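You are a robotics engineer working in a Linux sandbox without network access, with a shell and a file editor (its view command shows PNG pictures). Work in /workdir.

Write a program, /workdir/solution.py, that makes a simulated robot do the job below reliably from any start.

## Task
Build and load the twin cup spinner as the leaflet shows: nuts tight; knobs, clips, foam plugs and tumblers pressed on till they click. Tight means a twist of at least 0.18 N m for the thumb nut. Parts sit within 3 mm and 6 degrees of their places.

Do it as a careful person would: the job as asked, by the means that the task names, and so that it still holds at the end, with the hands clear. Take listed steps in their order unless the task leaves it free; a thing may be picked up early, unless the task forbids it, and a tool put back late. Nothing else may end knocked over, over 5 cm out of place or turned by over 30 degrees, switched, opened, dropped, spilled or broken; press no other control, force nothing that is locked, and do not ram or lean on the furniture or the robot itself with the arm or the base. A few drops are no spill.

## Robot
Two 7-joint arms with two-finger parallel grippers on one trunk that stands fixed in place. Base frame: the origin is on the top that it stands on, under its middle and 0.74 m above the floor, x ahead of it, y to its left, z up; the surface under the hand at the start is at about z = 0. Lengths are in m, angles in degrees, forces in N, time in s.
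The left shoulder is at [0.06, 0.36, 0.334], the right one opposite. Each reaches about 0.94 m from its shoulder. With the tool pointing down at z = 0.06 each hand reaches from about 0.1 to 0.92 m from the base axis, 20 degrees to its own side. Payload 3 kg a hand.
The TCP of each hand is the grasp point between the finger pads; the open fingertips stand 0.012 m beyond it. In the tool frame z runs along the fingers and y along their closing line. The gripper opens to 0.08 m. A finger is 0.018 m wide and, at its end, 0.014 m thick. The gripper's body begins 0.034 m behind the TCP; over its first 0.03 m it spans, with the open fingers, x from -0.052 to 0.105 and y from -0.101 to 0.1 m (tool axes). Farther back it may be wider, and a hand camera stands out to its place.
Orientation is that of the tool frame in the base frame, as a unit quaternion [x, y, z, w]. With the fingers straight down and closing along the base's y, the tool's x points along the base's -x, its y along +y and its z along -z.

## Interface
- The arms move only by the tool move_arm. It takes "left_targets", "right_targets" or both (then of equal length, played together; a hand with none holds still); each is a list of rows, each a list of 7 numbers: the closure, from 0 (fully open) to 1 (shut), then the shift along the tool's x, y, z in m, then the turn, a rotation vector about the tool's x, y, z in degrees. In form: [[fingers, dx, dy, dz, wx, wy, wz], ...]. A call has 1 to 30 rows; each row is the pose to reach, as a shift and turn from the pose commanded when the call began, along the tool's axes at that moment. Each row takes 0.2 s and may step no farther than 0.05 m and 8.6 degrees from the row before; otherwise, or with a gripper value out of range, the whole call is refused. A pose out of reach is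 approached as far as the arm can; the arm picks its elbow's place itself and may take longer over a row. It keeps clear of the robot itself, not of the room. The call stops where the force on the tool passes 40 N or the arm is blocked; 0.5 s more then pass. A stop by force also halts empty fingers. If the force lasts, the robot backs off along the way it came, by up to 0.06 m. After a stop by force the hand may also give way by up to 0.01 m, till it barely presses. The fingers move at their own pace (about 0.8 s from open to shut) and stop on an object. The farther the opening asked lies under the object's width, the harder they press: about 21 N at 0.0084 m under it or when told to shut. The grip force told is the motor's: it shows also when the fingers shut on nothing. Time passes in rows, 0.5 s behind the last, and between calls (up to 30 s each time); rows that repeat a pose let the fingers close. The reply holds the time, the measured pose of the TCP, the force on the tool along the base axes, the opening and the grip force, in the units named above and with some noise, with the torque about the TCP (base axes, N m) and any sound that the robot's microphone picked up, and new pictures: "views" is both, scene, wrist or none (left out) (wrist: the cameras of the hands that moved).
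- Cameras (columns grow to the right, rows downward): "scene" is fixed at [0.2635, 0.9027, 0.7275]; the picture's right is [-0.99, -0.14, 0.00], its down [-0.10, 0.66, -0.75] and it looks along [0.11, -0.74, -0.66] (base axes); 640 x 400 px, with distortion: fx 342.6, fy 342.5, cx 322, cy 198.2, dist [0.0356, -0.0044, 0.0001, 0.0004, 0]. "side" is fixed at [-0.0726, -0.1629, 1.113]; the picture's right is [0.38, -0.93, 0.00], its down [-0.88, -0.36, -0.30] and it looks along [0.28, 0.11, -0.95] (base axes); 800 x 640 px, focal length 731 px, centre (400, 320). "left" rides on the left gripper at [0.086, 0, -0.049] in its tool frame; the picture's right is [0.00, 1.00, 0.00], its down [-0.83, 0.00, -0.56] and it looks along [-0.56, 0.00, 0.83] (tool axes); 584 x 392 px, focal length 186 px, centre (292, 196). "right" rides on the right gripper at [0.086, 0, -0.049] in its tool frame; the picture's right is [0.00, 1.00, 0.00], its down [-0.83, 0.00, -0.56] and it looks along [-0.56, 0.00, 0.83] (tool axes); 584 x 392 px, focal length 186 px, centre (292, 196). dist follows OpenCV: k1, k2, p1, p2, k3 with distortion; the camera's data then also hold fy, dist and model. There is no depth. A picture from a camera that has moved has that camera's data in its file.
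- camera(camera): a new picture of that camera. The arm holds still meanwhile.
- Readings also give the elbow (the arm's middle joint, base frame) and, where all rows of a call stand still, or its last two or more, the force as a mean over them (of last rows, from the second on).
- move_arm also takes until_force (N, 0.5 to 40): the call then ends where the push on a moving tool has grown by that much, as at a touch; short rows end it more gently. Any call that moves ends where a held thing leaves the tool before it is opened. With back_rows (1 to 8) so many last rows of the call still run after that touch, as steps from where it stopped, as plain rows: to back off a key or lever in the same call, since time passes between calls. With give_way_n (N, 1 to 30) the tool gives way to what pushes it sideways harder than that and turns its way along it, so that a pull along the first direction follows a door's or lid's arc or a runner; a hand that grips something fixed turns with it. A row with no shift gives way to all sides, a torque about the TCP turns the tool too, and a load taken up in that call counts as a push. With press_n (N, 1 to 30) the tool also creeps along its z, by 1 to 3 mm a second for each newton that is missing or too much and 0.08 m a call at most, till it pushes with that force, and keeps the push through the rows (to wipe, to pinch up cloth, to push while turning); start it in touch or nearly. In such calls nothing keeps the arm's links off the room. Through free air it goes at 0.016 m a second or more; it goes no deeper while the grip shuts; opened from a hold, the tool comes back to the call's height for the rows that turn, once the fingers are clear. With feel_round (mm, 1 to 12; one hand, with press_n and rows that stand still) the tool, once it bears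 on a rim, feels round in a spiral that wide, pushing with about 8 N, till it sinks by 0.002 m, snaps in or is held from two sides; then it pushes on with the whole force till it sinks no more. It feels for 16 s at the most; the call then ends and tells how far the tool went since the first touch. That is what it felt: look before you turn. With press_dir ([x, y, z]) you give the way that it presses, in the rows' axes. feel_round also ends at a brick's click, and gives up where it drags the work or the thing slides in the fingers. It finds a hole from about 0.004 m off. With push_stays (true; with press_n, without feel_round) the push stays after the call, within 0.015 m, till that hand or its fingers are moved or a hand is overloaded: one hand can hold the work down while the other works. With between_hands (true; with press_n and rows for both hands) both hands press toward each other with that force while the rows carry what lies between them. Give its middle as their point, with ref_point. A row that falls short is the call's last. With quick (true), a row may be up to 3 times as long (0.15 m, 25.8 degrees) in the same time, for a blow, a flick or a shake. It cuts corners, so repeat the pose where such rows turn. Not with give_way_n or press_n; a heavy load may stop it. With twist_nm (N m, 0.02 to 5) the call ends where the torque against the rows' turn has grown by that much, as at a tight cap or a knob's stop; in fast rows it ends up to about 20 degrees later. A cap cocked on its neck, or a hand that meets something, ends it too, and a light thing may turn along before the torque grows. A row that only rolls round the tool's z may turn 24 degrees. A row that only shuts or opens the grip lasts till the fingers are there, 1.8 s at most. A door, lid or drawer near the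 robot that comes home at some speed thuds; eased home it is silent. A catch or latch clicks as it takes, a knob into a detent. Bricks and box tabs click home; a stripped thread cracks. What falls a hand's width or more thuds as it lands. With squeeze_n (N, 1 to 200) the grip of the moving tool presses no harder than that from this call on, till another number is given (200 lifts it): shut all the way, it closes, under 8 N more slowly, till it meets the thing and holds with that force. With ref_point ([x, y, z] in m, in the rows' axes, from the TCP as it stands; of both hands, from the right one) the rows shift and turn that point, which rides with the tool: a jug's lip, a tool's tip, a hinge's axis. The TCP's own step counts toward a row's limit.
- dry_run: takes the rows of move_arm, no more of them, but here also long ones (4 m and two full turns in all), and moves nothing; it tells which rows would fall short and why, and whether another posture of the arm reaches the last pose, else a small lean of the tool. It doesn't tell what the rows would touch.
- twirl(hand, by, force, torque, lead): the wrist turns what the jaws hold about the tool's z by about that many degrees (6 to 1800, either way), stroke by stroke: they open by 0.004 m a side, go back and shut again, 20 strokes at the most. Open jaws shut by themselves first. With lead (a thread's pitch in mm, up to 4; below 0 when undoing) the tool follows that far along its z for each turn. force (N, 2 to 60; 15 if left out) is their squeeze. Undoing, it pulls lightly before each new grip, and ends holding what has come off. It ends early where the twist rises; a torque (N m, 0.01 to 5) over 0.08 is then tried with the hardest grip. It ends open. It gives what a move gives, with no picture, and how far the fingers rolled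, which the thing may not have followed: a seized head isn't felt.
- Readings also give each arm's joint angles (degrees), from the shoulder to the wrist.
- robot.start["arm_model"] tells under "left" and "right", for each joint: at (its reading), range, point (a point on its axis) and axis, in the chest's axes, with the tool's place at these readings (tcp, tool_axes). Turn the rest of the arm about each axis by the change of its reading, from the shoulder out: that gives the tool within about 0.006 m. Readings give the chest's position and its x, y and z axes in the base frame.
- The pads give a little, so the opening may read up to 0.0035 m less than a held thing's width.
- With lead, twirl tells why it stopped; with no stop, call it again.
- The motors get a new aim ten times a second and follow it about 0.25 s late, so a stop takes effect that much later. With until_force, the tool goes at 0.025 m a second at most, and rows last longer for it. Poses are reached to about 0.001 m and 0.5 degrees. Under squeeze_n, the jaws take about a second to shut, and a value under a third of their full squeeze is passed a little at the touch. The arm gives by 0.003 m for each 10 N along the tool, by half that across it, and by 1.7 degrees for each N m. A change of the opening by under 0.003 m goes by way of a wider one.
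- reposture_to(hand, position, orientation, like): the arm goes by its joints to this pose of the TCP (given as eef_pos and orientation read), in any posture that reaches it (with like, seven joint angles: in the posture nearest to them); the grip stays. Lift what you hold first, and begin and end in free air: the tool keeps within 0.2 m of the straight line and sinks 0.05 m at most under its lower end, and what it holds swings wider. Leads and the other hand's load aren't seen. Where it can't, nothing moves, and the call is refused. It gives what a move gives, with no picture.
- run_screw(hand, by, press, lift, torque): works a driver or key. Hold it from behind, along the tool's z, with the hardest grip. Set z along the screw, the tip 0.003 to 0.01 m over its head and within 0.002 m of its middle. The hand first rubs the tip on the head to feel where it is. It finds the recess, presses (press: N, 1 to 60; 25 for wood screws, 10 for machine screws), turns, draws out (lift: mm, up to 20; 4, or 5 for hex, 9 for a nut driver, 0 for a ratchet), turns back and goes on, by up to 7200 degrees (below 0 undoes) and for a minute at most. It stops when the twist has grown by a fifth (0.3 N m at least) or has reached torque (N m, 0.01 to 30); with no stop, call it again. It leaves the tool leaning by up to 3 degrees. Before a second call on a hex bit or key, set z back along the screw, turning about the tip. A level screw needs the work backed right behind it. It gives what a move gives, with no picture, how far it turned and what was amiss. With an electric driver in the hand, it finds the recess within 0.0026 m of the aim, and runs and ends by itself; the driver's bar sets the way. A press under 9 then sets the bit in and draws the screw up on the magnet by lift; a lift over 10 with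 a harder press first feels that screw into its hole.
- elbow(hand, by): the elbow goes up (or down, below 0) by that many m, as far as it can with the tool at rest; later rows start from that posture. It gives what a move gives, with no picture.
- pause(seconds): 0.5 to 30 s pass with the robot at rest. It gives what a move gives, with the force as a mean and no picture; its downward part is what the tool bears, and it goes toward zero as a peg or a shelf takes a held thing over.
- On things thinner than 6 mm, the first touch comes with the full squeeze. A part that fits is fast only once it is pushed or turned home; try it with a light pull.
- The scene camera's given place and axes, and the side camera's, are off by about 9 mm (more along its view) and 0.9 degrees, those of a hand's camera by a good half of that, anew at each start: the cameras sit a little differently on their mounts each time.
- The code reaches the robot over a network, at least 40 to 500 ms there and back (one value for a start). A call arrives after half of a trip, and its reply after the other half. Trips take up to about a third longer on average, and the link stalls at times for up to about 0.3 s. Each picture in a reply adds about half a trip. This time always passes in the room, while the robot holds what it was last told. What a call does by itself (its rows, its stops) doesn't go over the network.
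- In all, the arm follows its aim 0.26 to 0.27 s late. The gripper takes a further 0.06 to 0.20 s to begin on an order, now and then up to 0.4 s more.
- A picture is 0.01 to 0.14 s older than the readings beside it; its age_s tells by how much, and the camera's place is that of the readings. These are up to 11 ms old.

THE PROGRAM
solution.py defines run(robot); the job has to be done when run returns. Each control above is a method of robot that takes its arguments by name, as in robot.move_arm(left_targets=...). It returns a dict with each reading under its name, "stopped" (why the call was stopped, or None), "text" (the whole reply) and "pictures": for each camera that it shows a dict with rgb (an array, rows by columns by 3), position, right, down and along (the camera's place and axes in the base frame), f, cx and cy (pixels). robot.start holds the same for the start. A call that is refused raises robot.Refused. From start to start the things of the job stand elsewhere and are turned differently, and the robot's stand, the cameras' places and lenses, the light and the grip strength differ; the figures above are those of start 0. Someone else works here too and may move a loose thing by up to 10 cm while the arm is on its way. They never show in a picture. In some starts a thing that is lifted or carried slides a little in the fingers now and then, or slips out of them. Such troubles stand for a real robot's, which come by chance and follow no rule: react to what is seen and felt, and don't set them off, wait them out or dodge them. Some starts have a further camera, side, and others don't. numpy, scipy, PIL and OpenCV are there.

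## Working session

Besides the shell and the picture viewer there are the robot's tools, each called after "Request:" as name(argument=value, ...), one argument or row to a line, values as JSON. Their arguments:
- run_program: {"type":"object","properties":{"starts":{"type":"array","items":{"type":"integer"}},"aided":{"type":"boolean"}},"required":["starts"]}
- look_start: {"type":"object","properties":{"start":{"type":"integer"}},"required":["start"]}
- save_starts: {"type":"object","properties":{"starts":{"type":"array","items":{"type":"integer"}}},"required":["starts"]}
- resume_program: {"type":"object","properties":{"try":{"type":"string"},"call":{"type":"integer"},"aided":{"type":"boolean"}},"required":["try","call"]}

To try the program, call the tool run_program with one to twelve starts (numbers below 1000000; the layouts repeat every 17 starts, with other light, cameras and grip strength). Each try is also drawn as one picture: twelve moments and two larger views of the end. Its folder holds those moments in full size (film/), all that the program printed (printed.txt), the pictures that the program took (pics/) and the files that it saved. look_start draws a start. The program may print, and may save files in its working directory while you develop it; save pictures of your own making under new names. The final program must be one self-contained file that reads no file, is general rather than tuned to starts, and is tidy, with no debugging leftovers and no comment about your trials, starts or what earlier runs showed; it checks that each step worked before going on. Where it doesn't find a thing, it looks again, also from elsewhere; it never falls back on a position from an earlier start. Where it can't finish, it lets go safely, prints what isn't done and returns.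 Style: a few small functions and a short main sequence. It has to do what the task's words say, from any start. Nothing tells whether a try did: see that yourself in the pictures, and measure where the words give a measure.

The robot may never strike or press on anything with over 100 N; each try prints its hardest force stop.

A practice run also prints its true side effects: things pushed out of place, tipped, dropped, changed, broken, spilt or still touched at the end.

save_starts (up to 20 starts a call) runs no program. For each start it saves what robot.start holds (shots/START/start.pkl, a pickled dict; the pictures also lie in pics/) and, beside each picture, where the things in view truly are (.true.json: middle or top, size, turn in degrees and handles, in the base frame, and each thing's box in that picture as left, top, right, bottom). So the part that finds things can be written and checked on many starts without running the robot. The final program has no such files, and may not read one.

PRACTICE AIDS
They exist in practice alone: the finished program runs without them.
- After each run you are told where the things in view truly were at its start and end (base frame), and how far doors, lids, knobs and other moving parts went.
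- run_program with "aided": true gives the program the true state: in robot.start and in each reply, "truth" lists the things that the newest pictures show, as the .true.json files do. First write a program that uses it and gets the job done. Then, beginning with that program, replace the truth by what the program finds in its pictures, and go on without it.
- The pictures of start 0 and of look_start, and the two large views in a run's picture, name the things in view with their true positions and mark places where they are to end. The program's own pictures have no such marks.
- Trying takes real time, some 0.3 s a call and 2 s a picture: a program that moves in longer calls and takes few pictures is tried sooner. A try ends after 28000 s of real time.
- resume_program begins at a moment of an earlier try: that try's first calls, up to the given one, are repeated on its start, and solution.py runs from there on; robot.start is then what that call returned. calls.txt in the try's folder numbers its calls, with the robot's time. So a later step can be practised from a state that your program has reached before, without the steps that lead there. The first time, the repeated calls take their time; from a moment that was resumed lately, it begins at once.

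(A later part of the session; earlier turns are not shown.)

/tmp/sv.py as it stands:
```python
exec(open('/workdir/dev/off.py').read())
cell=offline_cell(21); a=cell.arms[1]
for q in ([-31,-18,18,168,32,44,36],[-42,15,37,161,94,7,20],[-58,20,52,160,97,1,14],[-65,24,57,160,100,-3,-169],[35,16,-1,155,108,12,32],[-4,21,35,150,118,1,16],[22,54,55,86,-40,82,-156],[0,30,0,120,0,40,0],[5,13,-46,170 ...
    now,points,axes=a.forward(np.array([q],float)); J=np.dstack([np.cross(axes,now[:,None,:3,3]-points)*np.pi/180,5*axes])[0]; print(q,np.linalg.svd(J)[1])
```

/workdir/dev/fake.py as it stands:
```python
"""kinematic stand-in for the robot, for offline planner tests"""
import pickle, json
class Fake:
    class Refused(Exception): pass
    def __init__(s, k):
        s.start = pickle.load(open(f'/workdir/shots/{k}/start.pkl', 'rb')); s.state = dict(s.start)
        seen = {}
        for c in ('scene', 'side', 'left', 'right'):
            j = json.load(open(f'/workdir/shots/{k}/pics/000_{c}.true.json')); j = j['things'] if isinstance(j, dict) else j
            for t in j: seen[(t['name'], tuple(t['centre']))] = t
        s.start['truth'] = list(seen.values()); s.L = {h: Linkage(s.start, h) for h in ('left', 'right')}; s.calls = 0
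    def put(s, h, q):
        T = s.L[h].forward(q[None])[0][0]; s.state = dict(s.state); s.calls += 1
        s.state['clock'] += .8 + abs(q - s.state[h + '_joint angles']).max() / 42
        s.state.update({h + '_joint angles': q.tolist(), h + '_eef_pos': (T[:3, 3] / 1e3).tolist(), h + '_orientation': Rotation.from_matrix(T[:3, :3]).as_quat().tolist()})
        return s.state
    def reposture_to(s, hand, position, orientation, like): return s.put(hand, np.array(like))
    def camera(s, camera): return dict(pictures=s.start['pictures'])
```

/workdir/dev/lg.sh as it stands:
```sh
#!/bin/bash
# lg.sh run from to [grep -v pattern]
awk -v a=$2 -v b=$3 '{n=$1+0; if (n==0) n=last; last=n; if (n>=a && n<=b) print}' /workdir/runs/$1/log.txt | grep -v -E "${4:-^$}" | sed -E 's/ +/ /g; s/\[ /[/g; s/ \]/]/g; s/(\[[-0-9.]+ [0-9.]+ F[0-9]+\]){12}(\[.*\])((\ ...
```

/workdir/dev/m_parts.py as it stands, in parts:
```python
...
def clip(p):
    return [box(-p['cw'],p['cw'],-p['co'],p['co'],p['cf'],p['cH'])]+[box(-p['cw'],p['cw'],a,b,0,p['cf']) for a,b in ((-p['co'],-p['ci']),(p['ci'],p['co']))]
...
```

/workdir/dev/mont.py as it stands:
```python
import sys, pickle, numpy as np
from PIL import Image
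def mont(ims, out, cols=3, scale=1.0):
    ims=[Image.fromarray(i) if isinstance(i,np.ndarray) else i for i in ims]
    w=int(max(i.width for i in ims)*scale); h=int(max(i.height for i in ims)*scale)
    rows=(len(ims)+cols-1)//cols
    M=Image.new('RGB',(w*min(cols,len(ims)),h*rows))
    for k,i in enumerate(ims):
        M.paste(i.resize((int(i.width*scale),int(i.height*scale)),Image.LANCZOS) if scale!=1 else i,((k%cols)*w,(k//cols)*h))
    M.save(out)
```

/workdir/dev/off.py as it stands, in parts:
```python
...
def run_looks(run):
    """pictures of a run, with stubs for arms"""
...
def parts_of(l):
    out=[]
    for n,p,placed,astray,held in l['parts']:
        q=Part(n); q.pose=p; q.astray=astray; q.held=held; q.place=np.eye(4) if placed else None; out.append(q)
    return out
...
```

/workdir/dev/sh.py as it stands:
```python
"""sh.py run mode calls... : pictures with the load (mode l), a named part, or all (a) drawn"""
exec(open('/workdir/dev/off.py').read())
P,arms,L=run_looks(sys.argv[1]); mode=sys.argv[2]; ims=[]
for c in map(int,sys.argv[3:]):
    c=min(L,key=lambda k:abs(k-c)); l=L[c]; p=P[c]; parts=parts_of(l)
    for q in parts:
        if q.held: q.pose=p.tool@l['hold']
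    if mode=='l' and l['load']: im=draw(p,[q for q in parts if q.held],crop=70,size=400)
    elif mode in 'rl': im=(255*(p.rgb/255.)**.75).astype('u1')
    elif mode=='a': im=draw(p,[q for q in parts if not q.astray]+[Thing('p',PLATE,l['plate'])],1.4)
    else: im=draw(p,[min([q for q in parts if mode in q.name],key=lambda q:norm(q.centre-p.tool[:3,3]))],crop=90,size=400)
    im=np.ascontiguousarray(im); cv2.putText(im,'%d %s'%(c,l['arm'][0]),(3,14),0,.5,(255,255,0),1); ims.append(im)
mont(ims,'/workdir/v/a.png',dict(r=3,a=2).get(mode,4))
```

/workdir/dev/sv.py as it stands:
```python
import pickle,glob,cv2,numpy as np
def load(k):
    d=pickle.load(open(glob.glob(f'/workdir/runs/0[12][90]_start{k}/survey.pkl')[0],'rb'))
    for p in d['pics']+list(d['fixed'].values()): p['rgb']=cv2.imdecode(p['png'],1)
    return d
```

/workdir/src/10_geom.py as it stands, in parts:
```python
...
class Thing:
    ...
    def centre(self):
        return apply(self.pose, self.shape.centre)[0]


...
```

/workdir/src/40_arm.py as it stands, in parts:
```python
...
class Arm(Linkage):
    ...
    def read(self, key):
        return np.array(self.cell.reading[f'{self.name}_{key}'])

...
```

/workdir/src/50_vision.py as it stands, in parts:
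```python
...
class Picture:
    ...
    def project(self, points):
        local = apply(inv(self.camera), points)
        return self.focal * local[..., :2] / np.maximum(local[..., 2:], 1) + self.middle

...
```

View /workdir/v/a.png

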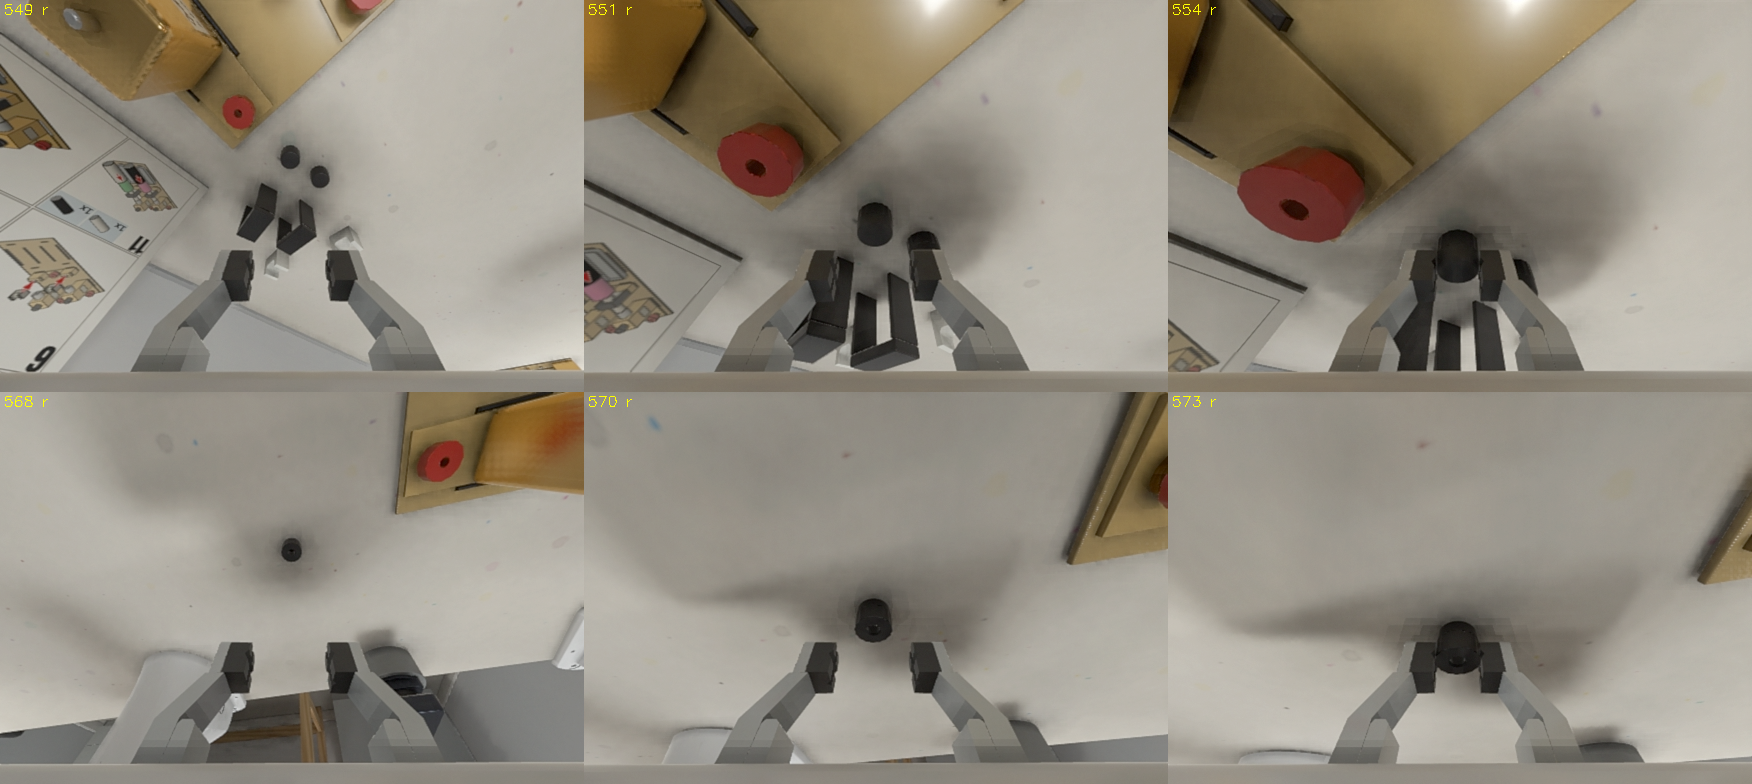

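```bash
cd /workdir; cat dev/off.py; cat src/50_vision.py
```

```text
"""offline helpers"""
import sys,glob,pickle,time,os
sys.path.insert(0,'/workdir/dev')
for f in sorted(glob.glob('/workdir/src/*.py')): exec(compile(open(f).read(),f,'exec'))
exec(open('/workdir/dev/fake.py').read())
import sv
from mont import mont
np.set_printoptions(precision=2,suppress=True,linewidth=170)
class Stub:
    def __init__(s,name): s.name=name; s.mount=CAMERA
def old_survey(k,cal=True):
    d=sv.load(k); arms={h:Stub(h) for h in('left','right')}; pics=[]
    for p in d['pics']:
        a=arms[p['hand']]; a.pose=p['tool']; a.gap=p['gap']; P=Picture(a,p); P.tag=p['tag']; pics.append(P)
    if cal and os.path.exists('/workdir/dev/cal.pkl'):
        c=pickle.load(open('/workdir/dev/cal.pkl','rb'))[k]
        for h in arms: arms[h].mount=c[h]
        d['plate']=c['plate']
    return d,arms,pics
SH={'spinner base plate':PLATE,'support bridge':BRIDGE,'spinner motor':MOTOR,'bearing saddle':SADDLE,'drip tray':TRAY,'pink collar arm':ARMS['pink'],'green collar arm':ARMS['green'],'speed knob':KNOB,'keeper clip':CLIP,'pink foam plug':PLUGS['pink'],'black skinny tumbler':TUMBLERS['black']}
def true_things(truth):
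    out=[]
    for t in truth:
        n=t['name']; x,y,z=1000*np.array(t['centre']); yaw=t['yaw']
        if 'collar' in n: yaw+=90 if 'pink' in n else -90
        out.append(Thing(n,SH[n],pose((x,y,27 if 'collar' in n else 0),yaw*Z)))
    return out
def yaw_of(T): return np.degrees(np.arctan2(T[1,0],T[0,0]))
def draw(P,things,k=1,crop=None,hiders=(),size=300):
    uv=np.vstack([P.outline(t.shape,t.pose,hiders)[1] for t in things]); im=(255*(P.rgb/255.)**.75).astype('u1')
    if crop is not None:
        c=(uv.min(0)+uv.max(0))/2; k=size/((uv.max(0)-uv.min(0)).max()+crop); o=size/2-k*c; sz=(size,size)
    else: o=np.array([k/2-.5]*2); sz=(int(584*k),int(392*k))
    im=cv2.warpAffine(im,np.array([[k,0,o[0]],[0,k,o[1]]]),sz,flags=cv2.INTER_CUBIC)
    for p in (uv*k+o).round().astype(int): cv2.circle(im,(int(p[0]),int(p[1])),0,(0,255,255),-1)
    return im
NAMES=dict(gplug='green plug',pplug='pink plug',btum='black tumbler',wtum='white tumbler',garm='green arm',parm='pink arm')
WALL={17:(-527,732),18:(-529,732),20:(-828,733),23:(-978,686),24:(-528,734),25:(-927,735),28:(-827,734),31:(-880,683),33:(-828,733)}
def offline_cell(k):
    r=Fake(k%17); cell=Cell(r); F=pickle.load(open(f'/workdir/dev/found{k}.pkl','rb'))
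    side,back=WALL.get(k,(-1028,733)); cell.plate.pose=F[0][1]
    cell.room=dict(leaflet=Thing('leaflet',LEAFLET_STAND,F[1][1]),back=Thing('wall',Shape(Solid((back+10,2000),2000,(0,2000))),pose()),side=Thing('wall',Shape(Solid(2000,(-2000,side-10),(0,2000))),pose()))
    cell.parts=[Part(NAMES.get(n,n)) for n,p in F[2:]]
    for q,(n,p) in zip(cell.parts,F[2:]): q.pose=p; q.astray=False
    if k==28: [p for p in cell.parts if p.name=='saddle'][1].pose=pose((570,39,0),-66*Z)
    A=[p for p in cell.parts if 'arm' in p.name]; R=A[0].pose.copy(); R[:3,3]=(A[0].pose[:3,3]+A[1].pose[:3,3])/2*(1,1,0); cell.room['rack']=Thing('rack',RACK,R)
    cell.choose_homes()
    for a in cell.arms: r.put(a.name,a.home)
    cell.reading=r.state
    return cell
def tilt(T): return int(np.degrees(np.arccos(np.clip(-T[2,2],-1,1)))+.5)*(1 if T[2,0]>0 else -1)
from PIL import Image
def run_looks(run):
    """pictures of a run, with stubs for arms"""
    L=pickle.load(open(f'/workdir/runs/{run}/looks.pkl','rb')); arms={h:Stub(h) for h in('left','right')}; out={}
    F=[f[:-4] for f in sorted(glob.glob(f'/workdir/runs/{run}/pics/*.png'),key=lambda f:int(os.path.basename(f).split('_')[0])) if not os.path.basename(f).startswith('000') and re.search('left|right',f[-10:])]
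    if len(F)!=len(L): print('pics',len(F),'looks',len(L))
    for l,f in zip(L[::-1],F[::-1]) if len(F)>len(L) else zip(L,F):
        assert f.endswith(l['arm']),(f,l['arm'],l['call']); out[l['call']]=(l,f)
    class Lazy(dict):
        def __missing__(s,c):
            l,f=out[c]; j=json.load(open(f+'.json')); a=arms[l['arm']]; a.pose=l['tool']; a.gap=l['gap']
            j=dict(j); j['rgb']=np.array(Image.open(f+'.png').convert('RGB')); P=Picture(a,j); P.j=j; P.l=l; P.call=c; s[c]=P; return P
    for c,(l,f) in out.items(): arms[l['arm']].mount=l['mount']
    return Lazy(),arms,{c:v[0] for c,v in out.items()}
def mnt(a): return np.r_[(inv(CAMERA)@a.mount)[:3,3],turn_of(inv(CAMERA)@a.mount)]
def parts_of(l):
    out=[]
    for n,p,placed,astray,held in l['parts']:
        q=Part(n); q.pose=p; q.astray=astray; q.held=held; q.place=np.eye(4) if placed else None; out.append(q)
    return out
class R0:
    class Refused(Exception): pass
def state_cell(run,name,layout):
    st=pickle.load(open(f'/workdir/runs/{run}/state_{name}.pkl','rb')); r=Fake(layout); r.start={**r.start,**st['start']}; r.state=dict(r.start); r.L={h:Linkage(r.start,h) for h in('left','right')}
    cell=Cell(r); cell.plate.pose=st['plate']; shapes=dict(wall=Shape(Solid((8,2000),2000,(0,2000))),leaflet=LEAFLET_STAND,rack=RACK)
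    cell.room={k:Thing(n,shapes[n],p) for k,(n,p) in st['room'].items()}; cell.parts=[Part(p[0]) for p in st['parts']]
    for p,(_,*v) in zip(cell.parts,st['parts']): p.pose,p.place,p.astray=v
    cell.plate.riders=[p for p in cell.parts if p.place is not None]
    for a,v in zip(cell.arms,st['arms']): a.mount,a.home,a.closure=v[:3]; r.put(a.name,v[3] if len(v)>3 else a.home)
    cell.reading=r.state
    return cell

# ---------------------------------------------------------------- seeing

ON_BENCH = (8, 8, 0, 0, 0, 8)  # how far a fit may shift and turn a thing


COLOURS = {  # tests on the tints of red and blue and on the lightness
    'gold': lambda r, b, light: (r > 0.02) & (b < -0.09) & (r < 0.03 - b),
    'red': lambda r, b, light: (r > 0.4) & (b < 0.22 * r) & (b > -0.5 * r),
    'pink': lambda r, b, light: (r > 0.25) & (b > 0.22 * r),
    'green': lambda r, b, light: (r < -0.15) & (b < -0.1),
    'blue': lambda r, b, light: (b - r > 0.09) & (r < 0) & (b > 0),
    'black': lambda r, b, light: (light < -0.5) & (np.hypot(r, b) < 0.16),
    'white': lambda r, b, light: (light > -0.9) & (np.hypot(r, b) < 0.08),
}


def grain(tones):
    """Per pixel, how plainly an edge passes, with twice its normal's angle as the phase."""
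    smooth = cv2.GaussianBlur(tones, (0, 0), 0.7)
    dx, dy = (cv2.Sobel(smooth, -1, k, 1 - k, scale=1 / 8) for k in (1, 0))
    xx, xy, yy = (cv2.GaussianBlur(a @ np.ones(3, np.float32), (0, 0), 0.8) for a in (dx * dx, dx * dy, dy * dy))
    return (xx - yy + 2j * xy) / (xx + yy + 0.05)


def facing(normals):
    """What to multiply the grain by, so that edges with these normals count as one."""
    return (normals[..., 0] - 1j * normals[..., 1]) ** 2


class Picture:
    """A hand camera's picture and where the hand was."""

    def __init__(self, arm, shot):
        self.arm, self.gap, self.rgb, self.focal = arm, arm.gap, shot['rgb'], shot['f']
        self.middle = np.array([shot['cx'], shot['cy']]) - 0.5
        self.tool = axes_pose(np.zeros(3), unit(np.array(shot['right'])), unit(np.array(shot['along']))) @ inv(CAMERA)
        self.tool[:3, 3] = arm.pose[:3, 3]
        half = arm.gap / 2
        fingers = [Solid(12, y, z) for thick, z in ((18, (-12, 14)), (33, (-36, -8)))
                   for y in mirrored((half - 1.5, half + thick))]
        self.hand = Thing('hand', Shape(Solid(25, 105, (-100, -32)), *fingers), self.tool)

    @property
    def camera(self):
        return self.tool @ self.arm.mount

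    @cached_property
    def tones(self):
        return np.sqrt(self.rgb.astype(np.float32) + 4)

    @cached_property
    def grain(self):
        return grain(self.tones)

    @cached_property
    def clear(self):
        """Per pixel, whether the view goes past the hand."""
        rows, columns = np.mgrid[2:self.rgb.shape[0]:4, 2:self.rgb.shape[1]:4]
        rays = np.c_[(np.c_[columns.ravel(), rows.ravel()] - self.middle) / self.focal, np.ones(rows.size)]
        seen = self.shows(apply(self.camera, 300 * rays)).reshape(rows.shape)
        return cv2.resize(seen.astype(np.float32), self.rgb.shape[1::-1])

    @cached_property
    def tints(self):
        """Per pixel, the logarithms of red and of blue against green, and of the lightness, all against the bench."""
        red, green, blue = np.log(cv2.GaussianBlur(self.rgb.astype(np.float32), (0, 0), 0.8) + 8).transpose(2, 0, 1)
        tints = np.dstack([red - green, blue - green, (red + green + blue) / 3])
        upper = tints[:300:4, ::4].reshape(-1, 3)
        return tints - np.median(upper[norm(upper[:, :2], axis=1) < 0.25], 0)

    def project(self, points):
        local = apply(inv(self.camera), points)
        return self.focal * local[..., :2] / np.maximum(local[..., 2:], 1) + self.middle

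    def sample(self, field, pixels):
        columns, rows = np.moveaxis(np.rint(pixels).astype(int), -1, 0)
        return field[rows.clip(0, field.shape[0] - 1), columns.clip(0, field.shape[1] - 1)]

    def shows(self, points, hiders=()):
        """Which points lie in the picture, with neither the hand nor these things in front."""
        pixels, eye = self.project(points), self.camera[:3, 3]
        seen = ((pixels > 4) & (pixels < np.array(self.rgb.shape[1::-1]) - 5)).all(1)
        rays = unit(points - eye)
        for thing in (self.hand, *hiders):
            to_local, offset = inv(thing.pose), thing.centre - eye
            near = seen & (offset @ offset - (rays @ offset) ** 2 < norm(thing.shape.size / 2) ** 2)
            if near.any():
                seen[near] = ~thing.shape.hides(apply(to_local, points[near]), apply(to_local, eye)[0])
        return seen

    def outline(self, shape, place, hiders=()):
        """The visible edge points of a shape at a place, with their pixels and normals in the picture."""
        points, tangents = shape.edges(apply(inv(place), self.camera[:3, 3])[0])
        points, tangents = apply(place, points), tangents @ place[:3, :3].T
        seen = self.shows(points, hiders)
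        return self.trace(points[seen], tangents[seen])

    def pads(self):
        """The same for the sharp edges of the dark pads on the hand's own fingers."""
        points = np.array([(9, y, 8.95) for y in np.arange(1.5, 8, 0.5)] + [(9, 9.35, z) for z in np.arange(-4.5, 8)])
        points, tangents = points + self.gap / 2 * Y, np.where(points[:, 2:] > 8, Y, Z)
        return self.trace(apply(self.tool, np.vstack([points, points * (1, -1, 1)])),
                          np.vstack([tangents, tangents]) @ self.tool[:3, :3].T)

    def trace(self, points, tangents):
        pixels = self.project(points)
        return points, pixels, unit(self.project(points + tangents) - pixels)[:, ::-1] * (1, -1)

    def edge_offsets(self, pixels, normals, reach):
        """How far along each normal the likeliest edge lies, and how plain it is (0 to 1)."""
        steps = np.arange(-reach - 2, reach + 2.1, 0.5)
        line = pixels[:, None] + steps[:, None] * normals[:, None]
        beside = (normals[:, ::-1] * (1, -1))[:, None]
        profile = sum(cv2.remap(self.tones, (line + k * beside).astype(np.float32), None, cv2.INTER_CUBIC,
                                borderMode=cv2.BORDER_REPLICATE) for k in (-1, 0, 1)) / 3
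        slope = norm(cv2.filter2D(profile, -1, np.array([[-0.1, -0.3, -0.35, 0, 0.35, 0.3, 0.1]])), axis=2)
        before, here, after = slope[:, 3:-5], slope[:, 4:-4], slope[:, 5:-3]
        merit = np.where((here >= before) & (here > after), np.minimum(here, 2), 0)
        best = np.arange(len(merit)), (merit * np.exp(-1.4 * (steps[4:-4] / reach) ** 2)).argmax(1)
        fine = (before - after)[best] / 4 / np.minimum((before - 2 * here + after)[best], -1e-6)
        return steps[4:-4][best[1]] + fine.clip(-0.5, 0.5), ((merit[best] - 0.1) / 0.5).clip(0, 1)


def fit(thing, pictures, play=ON_BENCH, hiders=(), reaches=(5, 3, 2, 1.5), axes=np.eye(3), calibrate=()):
    """Moves a thing with its riders, and the mounts of the listed arms' cameras, till its edges match the pictures.

    Returns the share of its edges that is found there."""
    play = np.r_[play, [5, 5, 5, 0.6, 0.6, 0.6] * len(calibrate)]
    total, found = np.zeros(len(play)), 0.0
    for reach in reaches:
        rows, offsets, weights, centre = [], [], [], thing.centre
        for picture, piece in itertools.product(pictures, [thing] + thing.riders + [None] * bool(calibrate and reach < 6)):
            points, pixels, normals = picture.pads() if piece is None else picture.outline(
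                piece.shape, piece.pose, [hider for hider in hiders if hider is not piece])
            if len(points) < 8:
                continue
            camera = picture.camera
            local = apply(inv(camera), points)
            pull = np.c_[normals, -(normals * local[:, :2]).sum(1) / local[:, 2]] * picture.focal / local[:, 2:]
            world = pull @ camera[:3, :3].T * (piece is not None)
            mount = -np.c_[pull, np.radians(np.cross(local, pull))]
            rows.append(np.hstack([world @ axes, np.radians(np.cross(points - centre, world)) @ axes]
                                  + [mount * (arm is picture.arm) for arm in calibrate]) * play)
            offset, weight = picture.edge_offsets(pixels, normals, reach)
            offsets.append(offset), weights.append(weight)
        if not rows:
            return 0.0
        rows, offsets, weights = map(np.concatenate, (rows, offsets, weights))
        step = np.zeros(len(play))
        for _ in range(8):
            trust = weights / (1 + ((offsets - rows @ step) * 4 / reach) ** 2)
            step = np.linalg.solve(rows.T * trust @ rows + np.eye(len(play)), rows.T @ (trust * offsets) - total)
        total += step
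        found = np.mean(weights * np.exp(-(offsets - rows @ step) ** 2))
        shift, turn, *mounts = (step * play).reshape(-1, 3)
        thing.pose = pose(axes @ shift) @ turn_about(centre, axes @ turn) @ thing.pose
        for k, arm in enumerate(calibrate):
            arm.mount = arm.mount @ pose(*mounts[2 * k:2 * k + 2])
    return found


def likeness(thing, pictures, hiders=()):
    """How well a thing's edges and colours match the pictures (0 to 1); None if they show too little of it."""
    edges, colours = [], []
    for picture in pictures:
        points, pixels, normals = picture.outline(thing.shape, thing.pose, hiders)
        edges.append((picture.sample(picture.grain, pixels) * facing(normals)).real)
        for colour, points in thing.shape.patches:
            points = points[~thing.shape.hides(points, apply(inv(thing.pose), picture.camera[:3, 3])[0])]
            points = apply(thing.pose, points)
            tints = picture.sample(picture.tints, picture.project(points[picture.shows(points, hiders)]))
            colours.append((colour, COLOURS[colour](*tints.T)))
    shares = [np.concatenate([hits for c, hits in colours if c == colour]) for colour in {c for c, _ in colours}]
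    edges = np.concatenate(edges)
    if len(edges) < 25 or not any(map(len, shares)):
        return None
    return edges.mean() * min(1.0, *(hits.mean() / 0.55 for hits in shares if len(hits)))


class Overhead:
    """Pictures of a patch of the bench, merged into views from straight above for any height."""

    def __init__(self, pictures, low, high, step=3.0):
        self.pictures, self.step, self.layers = pictures, step, {}
        self.grid = np.stack(np.meshgrid(*(np.arange(a, b, step) for a, b in zip(low, high)), 0), -1)[:, :, 0]

    def layer(self, height, colour=None):
        """The share of the pictures that show this colour at this height, or else the grain there."""
        if (height, colour) not in self.layers:
            points, total, weights = self.grid + height * Z, 0, 1e-3
            for picture in self.pictures:
                pixels = picture.project(points).astype(np.float32)
                weight = cv2.remap(picture.clear, pixels, None, cv2.INTER_LINEAR)
                weight *= (300 / norm(points - picture.camera[:3, 3], axis=-1)) ** 2
                view = cv2.remap(picture.tints if colour else picture.tones, pixels, None, cv2.INTER_LINEAR)
                total = total + weight * (COLOURS[colour](*view.transpose(2, 0, 1)) if colour else grain(view))
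                weights = weights + weight
            self.layers[height, colour] = (total / (weights + 0.15)).astype(np.float32 if colour else np.complex64)
        return self.layers[height, colour]

    def gather(self, points, cells, colour=None):
        """The layers' values at these points (rows) round each cell (columns)."""
        offsets = np.rint(points[:, :2] / self.step).astype(int) @ (1, self.grid.shape[1])
        return np.array([self.layer(height, colour).take(cells + offset, mode='clip')
                         for height, offset in zip(np.rint(points[:, 2] / 5) * 5, offsets)])

    def places(self, shape, rest, span, count):
        """The poses in which a shape, resting so and turned by up to the span, best matches from above."""
        points, tangents = shape.edges(apply(inv(rest), 3000 * Z)[0])
        up, tangents = rest[2, :3], tangents @ rest[:3, :3].T
        top = np.flatnonzero((abs(tangents[:, 2]) < 0.5) & (shape.distance(points + 2.5 * up) > 0.05))
        top = top[::len(top) // 90 + 1]
        points, normals = apply(rest, points[top]), np.cross(tangents[top], Z)
        colour, patch = min(shape.patches, key=lambda entry: entry[0] in ('white', 'black'))
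        patch = apply(rest, patch[:14])
        reach = int(norm(points[:, :2], axis=1).max() / self.step) + 1
        busy = cv2.blur(abs(self.layer(np.rint(points[:, 2].max() / 5) * 5)), (2 * reach, 2 * reach))
        cells, found = np.flatnonzero(busy > 0.04), []
        for yaw in np.arange(0, span + 0.1, np.degrees(3 * self.step / norm(shape.size[:2]))):
            turn = pose(turn=yaw * Z)
            score = self.gather(apply(turn, patch), cells, colour).mean(0)
            near, score = cells[score > 0.3], score[score > 0.3].clip(max=0.6)
            score *= (facing(apply(turn, normals)) @ self.gather(apply(turn, points), near)).real / len(points)
            found += [(score[k], near[k], turn) for k in np.argsort(-score)[:60] if score[k] > 0.04]
        places, probes = [], shape.skin[::len(shape.skin) // 40 + 1]
        for score, cell, turn in sorted(found, key=lambda entry: -entry[0])[:600]:
            place = turn @ rest
            place[:3, 3] += self.grid.reshape(-1, 3)[cell]
            if len(places) < count and all(shape.distance(apply(inv(p) @ place, probes)).max() > 8 for p in places):
                places.append(place)
        return places


def overlap(thing, others):
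    points = np.vstack([thing.shape.skin[::3], [solid.centre for solid in thing.shape.solids]])
    return clearance(apply(thing.pose, points)[None], others)[0] < -3 or any(
        norm(thing.centre - other.centre) < 15 for other in others)


def search(shape, view, known, count=1, rests=(np.eye(4),), span=360, least=0.25):
    """The best matches of a shape that stand clear of the known things and of each other."""
    matches = []
    for rest in rests:
        for place in view.places(shape, rest, span, 2 * count + 4):
            thing = Thing('match', shape, place)
            if not overlap(thing, known):
                fit(thing, view.pictures, hiders=known, reaches=(1.3 * view.step, 3, 2))
                matches.append((likeness(thing, view.pictures, known) or 0, thing))
    found = []
    for score, thing in sorted(matches, key=lambda match: -match[0]):
        thing.score = score
        if score > least and len(found) < count and not overlap(thing, known + found):
            found.append(thing)
    return found
```

```bash
cd /workdir; cat > /tmp/k.py <<'E'
exec(open('/workdir/dev/off.py').read())
P,arms,L=run_looks('036_start54'); ims=[]
for c in (549,551,554,568,570,573):
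    l=L[c]; p=P[c]; q=min([q for q in parts_of(l) if 'knob' in q.name],key=lambda q:norm(q.centre-p.tool[:3,3]))
    u,v=p.project(q.centre[None])[0].astype(int); im=(255*np.clip(p.rgb[max(v-36,0):v+36,u-36:u+36]/110.,0,1)).astype('u1')
    ims.append(cv2.resize(im,(288,288),interpolation=cv2.INTER_CUBIC))
mont(ims,'/workdir/v/a.png',6)
E
python /tmp/k.py
```

```text
(no output)
```

View /workdir/v/a.png

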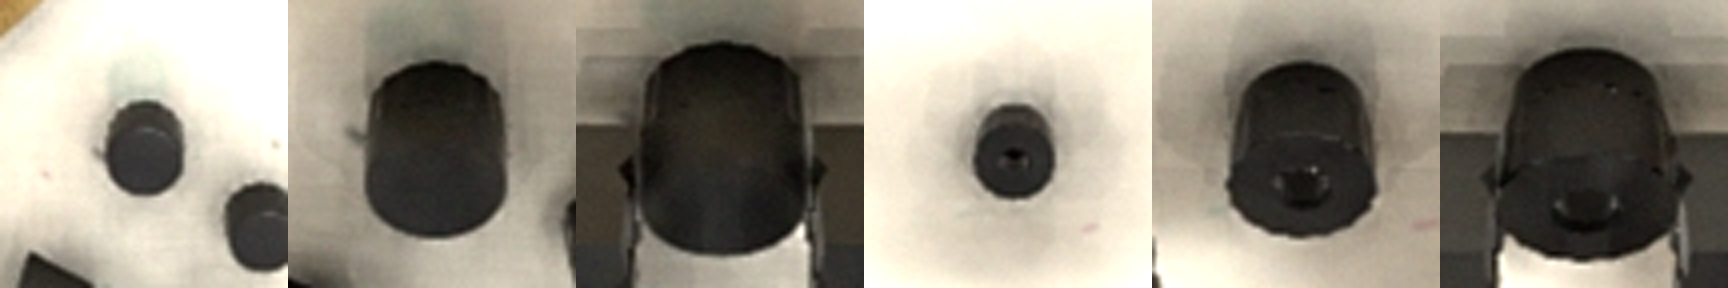

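```bash
cd /workdir; grep -n "== step" runs/036_start63/log.txt | tail -2; W=170 dev/lg.sh 036_start63 0 9999 '^$' | sed -n '/step 3/,$p' | head -60
```

```text
44:90 172 == step 2 install motor cpu 43
61:116 215 == step 3 install bridge cpu 46
116 215 == step 3 install bridge cpu 46
116 215 take bridge right cost 0 tilt 30 gap 62 width 46 at [0. 60. 22.]
123 230 spot bridge [0.2 0.2 0.0/0.0] like 0.73 fit [0.5 0.3 -0.2/0.0] true[-0.2 -0.0 0.0]
125 233 spot bridge [0.4 0.2 0.0/-0.0] like 0.72 fit [0.7 0.3 -0.8/-0.0] true[-0.5 -0.2 0.0]
129 239 taken gap 45.9 grip 33.5 F [-0.3 0. -2.8] slid [-0.7 0. 0.1]
129 239 mount bridge right cost 41 tilt 30 gap 53 width 46 at [0. 60. 22.]
132 245 ~ reposture_to heard: thud stopped (right hand): the held thing left the tool; the commanded pose is now the measured one
132 248 PRINT Trying again: the right arm stopped: stopped (right hand): the held thing left the tool; the commanded pose is now the measured one
133 249 seek bridge [351.2 -407.4 148.7]
144 267 stray 0.44 (array([349.7, -435.8, 19.]), array([71.8, 67.6, -71.8]))
144 267 found [349.7 -435.8 19.] [71.8 67.6 -71.8] true[0.3 0.8 2.0]
144 267 PRINT Trying again: no hand can bring the bridge to its place
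144 267 PRINT Trying again: no hand can bring the bridge to its place
144 267 PRINT Trying again: no hand can bring the bridge to its place
144 267 PRINT Trying again: no hand can bring the bridge to its place
144 267 PRINT Stopped: no hand can bring the bridge to its place. Not done: bridge, nut, nut, nut, knob, knob, saddle, saddle, tray, tray, green arm, pink arm, clip, clip
```

```bash
cd /workdir; W=170 dev/lg.sh 036_start51 0 9999 'plate \[' | sed -n '/step 15/,$p' | head -90
```

```text
1024 2206 == step 15 install clip cpu 144
1024 2206 take clip left cost 11 tilt 15 gap 62 width 46 at [0. 0. 44.]
1029 2217 spot clip [-0.2 -0.8 0.0/0.5] like 0.77 fit [-0.4 -1.5 0.0/1.0] true[-0.3 1.0 0.5]
1031 2223 spot clip [0.0 -0.0 0.0/-0.2] like 0.72 fit [0.1 -0.0 -1.1/-0.5] true[-0.3 1.0 0.5]
1035 2230 taken gap 45.6 grip 41.8 F [1.1 -0.3 0.] slid [0.5 0. -0.2]
1035 2230 mount clip left cost 19 tilt 15 gap 53 width 46 at [0. 0. 44.]
1037 2233 hold 78 0.79 gap 45.6 true[0.6 1.7 0.4]
1039 2236 hold 78 0.80 gap 45.6 true[0.5 1.4 0.4]
1041 2240 hold 78 0.78 gap 45.6 true[0.5 0.7 -0.2]
1044 2248 ~ move_arm heard: snap None
1045 2254 push 4 left -0.0 side [-1.2 -0.5 0.] F [2.6 1.1 2.9] T [-8. -9. 2.] CLICK
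1046 2256 push 12 left -0.0 side [-1.2 -0.5 0.] F [0.3 -1.4 12.6] T [-14. -6. 6.] 
1051 2263 mounted
1052 2263 seated True clip [0.1 -1.7 -2.3/0.3] [2.8 0.5] 0.86 true[0.8 -0.3 0.5]
1052 2263 == step 16 install clip cpu 149
1052 2263 take clip left cost 27 tilt 30 gap 62 width 46 at [0. 0. 44.]
1056 2271 spot clip [-1.0 1.9 0.0/0.3] like 0.74 fit [-1.0 1.9 -0.2/0.3] true[0.5 -1.4 0.5]
1058 2277 spot clip [0.3 -0.2 0.0/0.3] like 0.83 fit [0.6 -0.3 -0.9/0.5] true[0.3 -1.3 0.5]
1062 2284 taken gap 44.6 grip 41.8 F [0.5 0.1 0.3] slid [-0.3 0. -0.6]
1062 2284 mount clip left cost 51 tilt 30 gap 53 width 46 at [0. 0. 44.]
1065 2288 hold 59 0.38 gap 44.6 true[1.5 9.4 -27.1]
1065 2288 PRINT slid clip [-5.6 0. -9.] -0.8 was 0.07
1065 2288 PRINT Trying again: the way for the clip has changed
1066 2292 mount clip left cost 115 tilt 30 gap 53 width 46 at [-10. 0. 38.7]
1068 2293 hold 59 0.22 gap 44.6 true[2.5 10.0 -27.4]
1070 2297 hold 59 0.37 gap 44.6 true[2.5 9.4 -37.6]
1070 2297 PRINT slid clip [4.8 0. -9.] 0.7 was 0.06
1070 2297 PRINT Trying again: the way for the clip has changed
1072 2302 set_down clip left cost 10 tilt 30 gap 53 width 46 at [-10.3 0. 28.5] [390. 390. 0.]
1074 2306 hold 59 0.34 gap 44.6 true[-9.8 0.9 -37.4]
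1075 2306 ~ move_arm stopped in row 5 (left hand): the force on the tool changed by as much as was asked; the commanded pose now li
1075 2312 PRINT Trying again: the left hand met something
1077 2316 set_down clip left cost 80 tilt 30 gap 53 width 46 at [-10.3 0. 28.5] [390. 390. 0.]
1079 2317 hold 59 0.33 gap 44.6 true[-10.6 0.2 -37.4]
1080 2317 ~ move_arm stopped in row 5 (left hand): the force on the tool changed by as much as was asked; the commanded pose now li
1080 2323 PRINT Trying again: the left hand met something
1082 2326 set_down clip left cost 150 tilt 30 gap 53 width 46 at [-10.3 0. 28.5] [390. 390. 0.]
1084 2327 hold 59 0.30 gap 44.6 true[-12.1 0.9 -37.1]
1085 2327 ~ move_arm stopped in row 5 (left hand): the force on the tool changed by as much as was asked; the commanded pose now li
1085 2333 PRINT Trying again: the left hand met something
1087 2337 set_down clip left cost 220 tilt 30 gap 53 width 46 at [-10.3 0. 28.5] [390. 390. 0.]
1089 2338 hold 59 0.31 gap 44.6 true[-12.8 0.3 -37.4]
1090 2338 ~ move_arm stopped in row 5 (left hand): the held thing left the tool; the commanded pose is now the measured one
1090 2343 PRINT Stopped: the left arm stopped: stopped in row 5 (left hand): the held thing left the tool; the commanded pose is now the measured one. Not done: clip, gre
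```

```bash
cd /workdir; python dev/sh.py 036_start51 r 1058 1061 1065 1068 1074 1089; cp v/a.png v/b.png;  python dev/sh.py 036_start63 r 136 139 141 144
```

```text
(no output)
```

View /workdir/v/b.png

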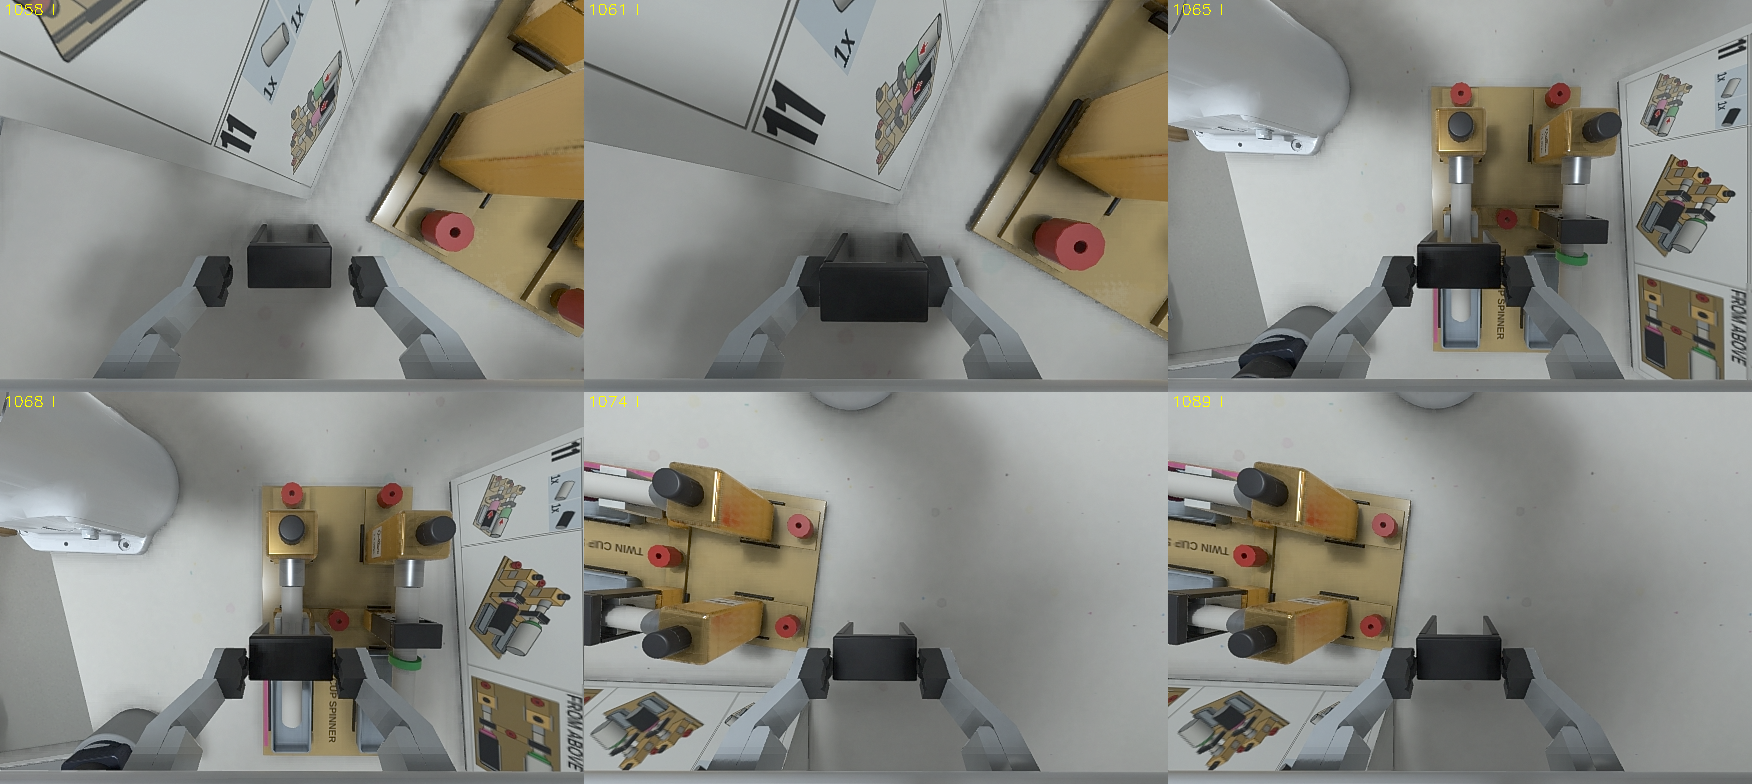

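View /workdir/v/a.png

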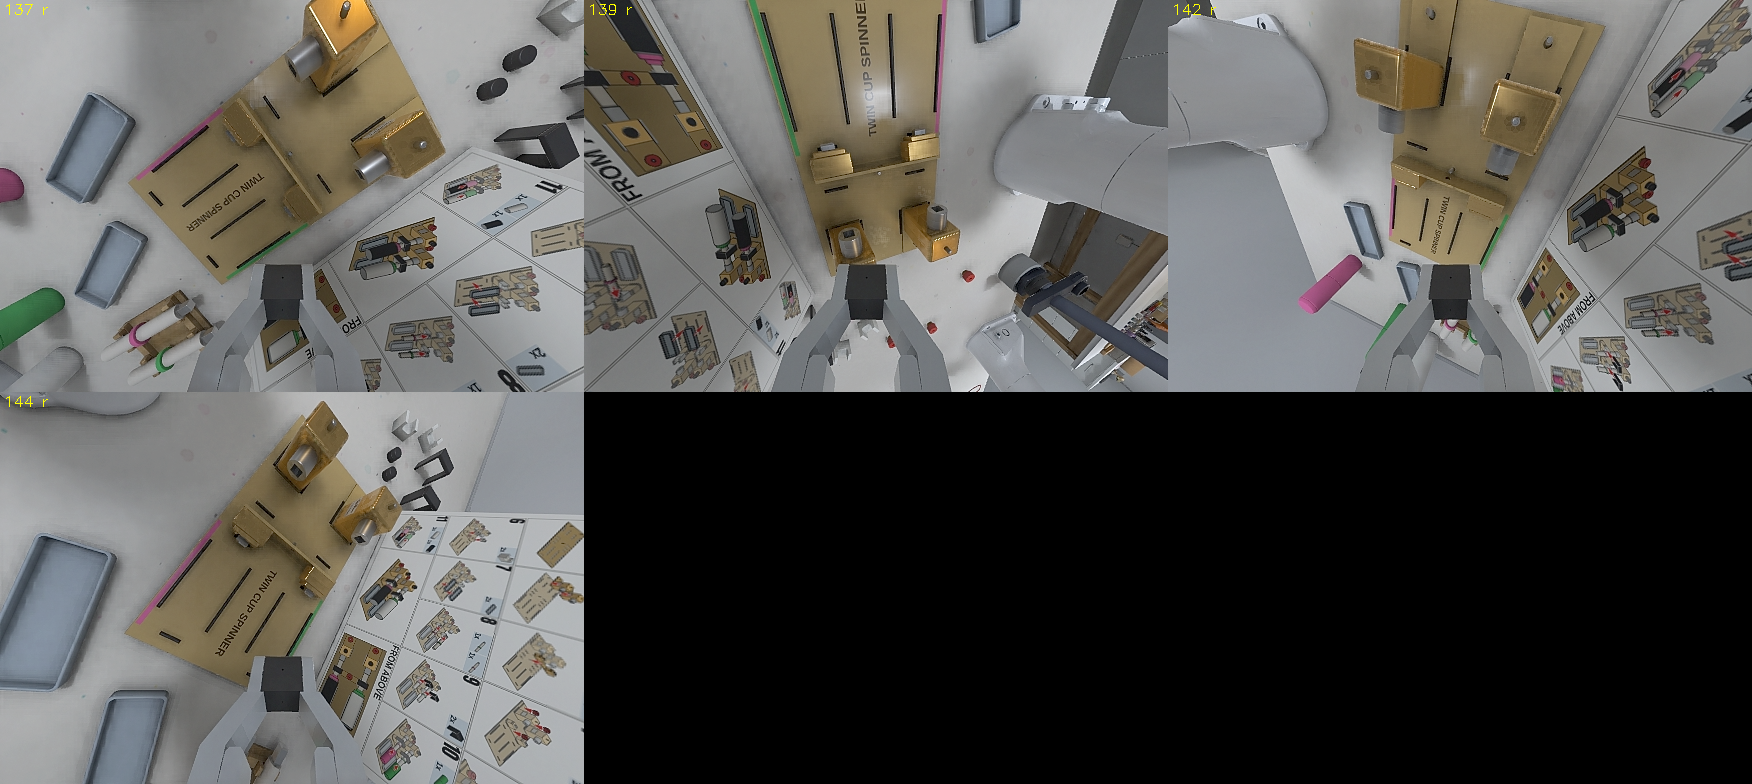

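```bash
cd /workdir; W=165 dev/lg.sh 036_start53 0 9999 'plate \[' | sed -n '/step 14/,$p' | head -70
```

```text
1359 2816 == step 14 install pink arm cpu 203
1359 2816 take pink arm right cost 27 tilt 30 gap 38 width 22 at [76. 0. 0.]
1363 2825 spot pink arm [-0.3 0.6 0.0/0.0] like 0.67 fit [-0.5 1.1 -0.4/0.0] true[0.0 -0.0 0.0]
1365 2831 spot pink arm [0.0 0.7 0.0/0.1] like 0.51 fit [0.0 1.4 -0.0/0.1] true[0.0 -0.7 0.0]
1369 2838 taken gap 20.7 grip 28.1 F [-0.9 -0.1 0.2] slid [-0.2 0. 0.]
1369 2838 mount pink arm right cost 102 tilt 30 gap 29 width 22 at [76. 0. 0.]
1373 2846 hold 10 0.27 gap 20.7 true[-0.1 -0.5 -0.1]
1375 2851 hold 10 0.47 gap 20.7 true[0.1 -0.8 -0.9]
1377 2854 hold 10 0.47 gap 20.7 true[0.5 -0.6 -0.5]
1380 2867 push 4 left 20.7 side [0. -0.5 0.3] F [5.4 -1.1 -0.3] T [4. 9. 17.] 
1383 2869 > 18 turn 0 at [97.6 -59.2 68.9] F [4.4 -1.7 0.8] T [0. 3. 18.]
1384 2873 > 16 turn 0 at [96.5 -59.3 68.9] F [1.8 -0.7 0.] T [5. 7. 21.]
1385 2878 > 15 turn 0 at [94.1 -59.6 68.8] F [3. -0.4 1.] T [4. 3. 19.]
1386 2881 > 14 turn 0 at [92.4 -59.5 68.9] F [4.4 -0.3 -0.7] T [7. -1. 19.]
1387 2885 > 13 turn 0 at [90.2 -59.6 69.2] F [4.3 -0.6 0.] T [6. 2. 9.]
1388 2889 > 12 turn 0 at [87.9 -59.2 68.9] F [3.9 -1.9 -0.4] T [7. -0. 16.]
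1389 2892 > 11 turn 0 at [86.2 -59.6 69.1] F [3.1 -1.4 -0.3] T [6. 3. 14.]
1390 2895 > 10 turn 0 at [84.5 -59.6 68.8] F [4. -1.2 0.4] T [7. 5. 12.]
1391 2898 > 9 turn 0 at [83.4 -59.2 69.3] F [4.6 0. 1.1] T [9. 16. 8.]
1392 2901 > 9 turn 0 at [82.6 -59.3 69.2] F [3.6 -0.7 0.5] T [9. 16. 5.]
1393 2904 > 8 turn 0 at [81.9 -59.4 69.1] F [3.7 -0.6 0.6] T [10. 14. 6.]
1394 2906 > 8 turn 0 at [81. -59.5 69.3] F [4.2 -0.2 1.2] T [10. 14. 5.]
1394 2909 push 5 left 3.9 side [0. -0.5 -0.2] F [4.2 -0.2 1.2] T [10. 14. 5.] 
1397 2915 push 7 left 0.0 side [0. -0.4 -0.2] F [5.2 -0.2 -0.6] T [5. 13. 4.] 
1401 2921 mounted
1402 2921 seated False pink arm [0.2 0.4 0.6/-1.2] [0.8 1.2] 0.0 true[1.8 -24.9 -13.0]
1409 2933 seated False pink arm [0.4 0.5 -1.1/1.1] [1.2 3.] 0.0 true[2.1 -24.8 -13.0]
1409 2933 seated False pink arm [-1.0 0.6 0.7/0.2] [1.3 1.] 0.0 true[2.1 -24.6 -13.0]
1409 2933 seated False pink arm [2.6 -1.2 -0.4/1.0] [2.9 1.5] 0.03 true[2.0 -24.6 -13.0]
1409 2933 PRINT Trying again: the pink arm is not in its place
1409 2933 seek pink arm [281. -409.4 69.]
1418 2952 stray 0.60 (array([283.5, -434.7, 55.2]), array([18. , 19.3, -85.1]))
1418 2952 found [283.5 -434.7 55.2] [18. 19.3 -85.1] true[-0.5 0.7 0.8]
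1418 2952 square_up
1423 2981 spot pink arm [-0.4 -0.7 0.0/-0.4] like 0.57 fit [-0.8 -1.4 -0.1/-0.8] true[-0.1 1.4 0.8]
1425 2987 spot pink arm [0.2 -0.1 0.0/0.4] like 0.7 fit [0.4 -0.2 -0.1/0.9] true[-0.3 1.5 0.8]
1426 2987 ~ move_arm stopped in row 1 (right hand): the force on the tool changed by as much as was asked; the commanded pose now l
1426 2990 PRINT Trying again: the right hand met something
1428 2993 square_up
1431 2995 spot pink arm [-0.4 -0.3 0.0/-0.6] like 0.59 fit [-0.8 -0.6 -0.1/-1.1] true[0.1 1.8 0.8]
1433 3001 spot pink arm [0.1 0.0 0.0/0.3] like 0.72 fit [0.3 0.0 -0.1/0.6] true[-0.0 1.8 0.8]
1434 3001 ~ move_arm stopped in row 1 (right hand): the force on the tool changed by as much as was asked; the commanded pose now l
1434 3004 PRINT Trying again: the right hand met something
1436 3007 square_up
1443 3020 spot pink arm [-0.2 0.3 0.0/-0.6] like None fit [-0.4 0.6 -0.0/-1.1] true[0.2 0.5 0.8]
1445 3026 spot pink arm [0.0 0.0 0.0/0.0] like 0.14 fit [0.4 -0.6 0.2/1.0] true[0.2 0.5 0.8]
1445 3026 PRINT Trying again: the pink arm is not where it was
1446 3029 seek pink arm [282.8 -435.5 55.2]
1457 3049 stray 0.61 (array([283.4, -435.3, 55.5]), array([18. , 19.3, -85.]))
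1457 3049 found [283.4 -435.3 55.5] [18. 19.3 -85.] true[-0.4 0.3 0.5]
1457 3049 square_up
1460 3065 spot pink arm [-0.2 -0.6 0.0/-0.3] like 0.57 fit [-0.5 -1.3 -0.1/-0.6] true[-0.2 0.9 0.5]
1462 3070 spot pink arm [-0.2 -0.1 0.0/-0.1] like 0.7 fit [-0.4 -0.3 -0.1/-0.2] true[-0.0 1.0 0.5]
1463 3070 ~ move_arm stopped in row 1 (right hand): the force on the tool changed by as much as was asked; the commanded pose now l
1463 3073 PRINT Trying again: the right hand met something
1465 3076 square_up
1471 3088 spot pink arm [0.0 0.0 0.0/0.0] like 0.0 fit [-0.6 0.3 -0.0/-0.9] true[-0.0 1.0 0.5]
1471 3088 PRINT Stopped: the pink arm is not where it was. Not done: pink arm, clip, clip, green plug, pink plug, white tumbler, black tumbler
```

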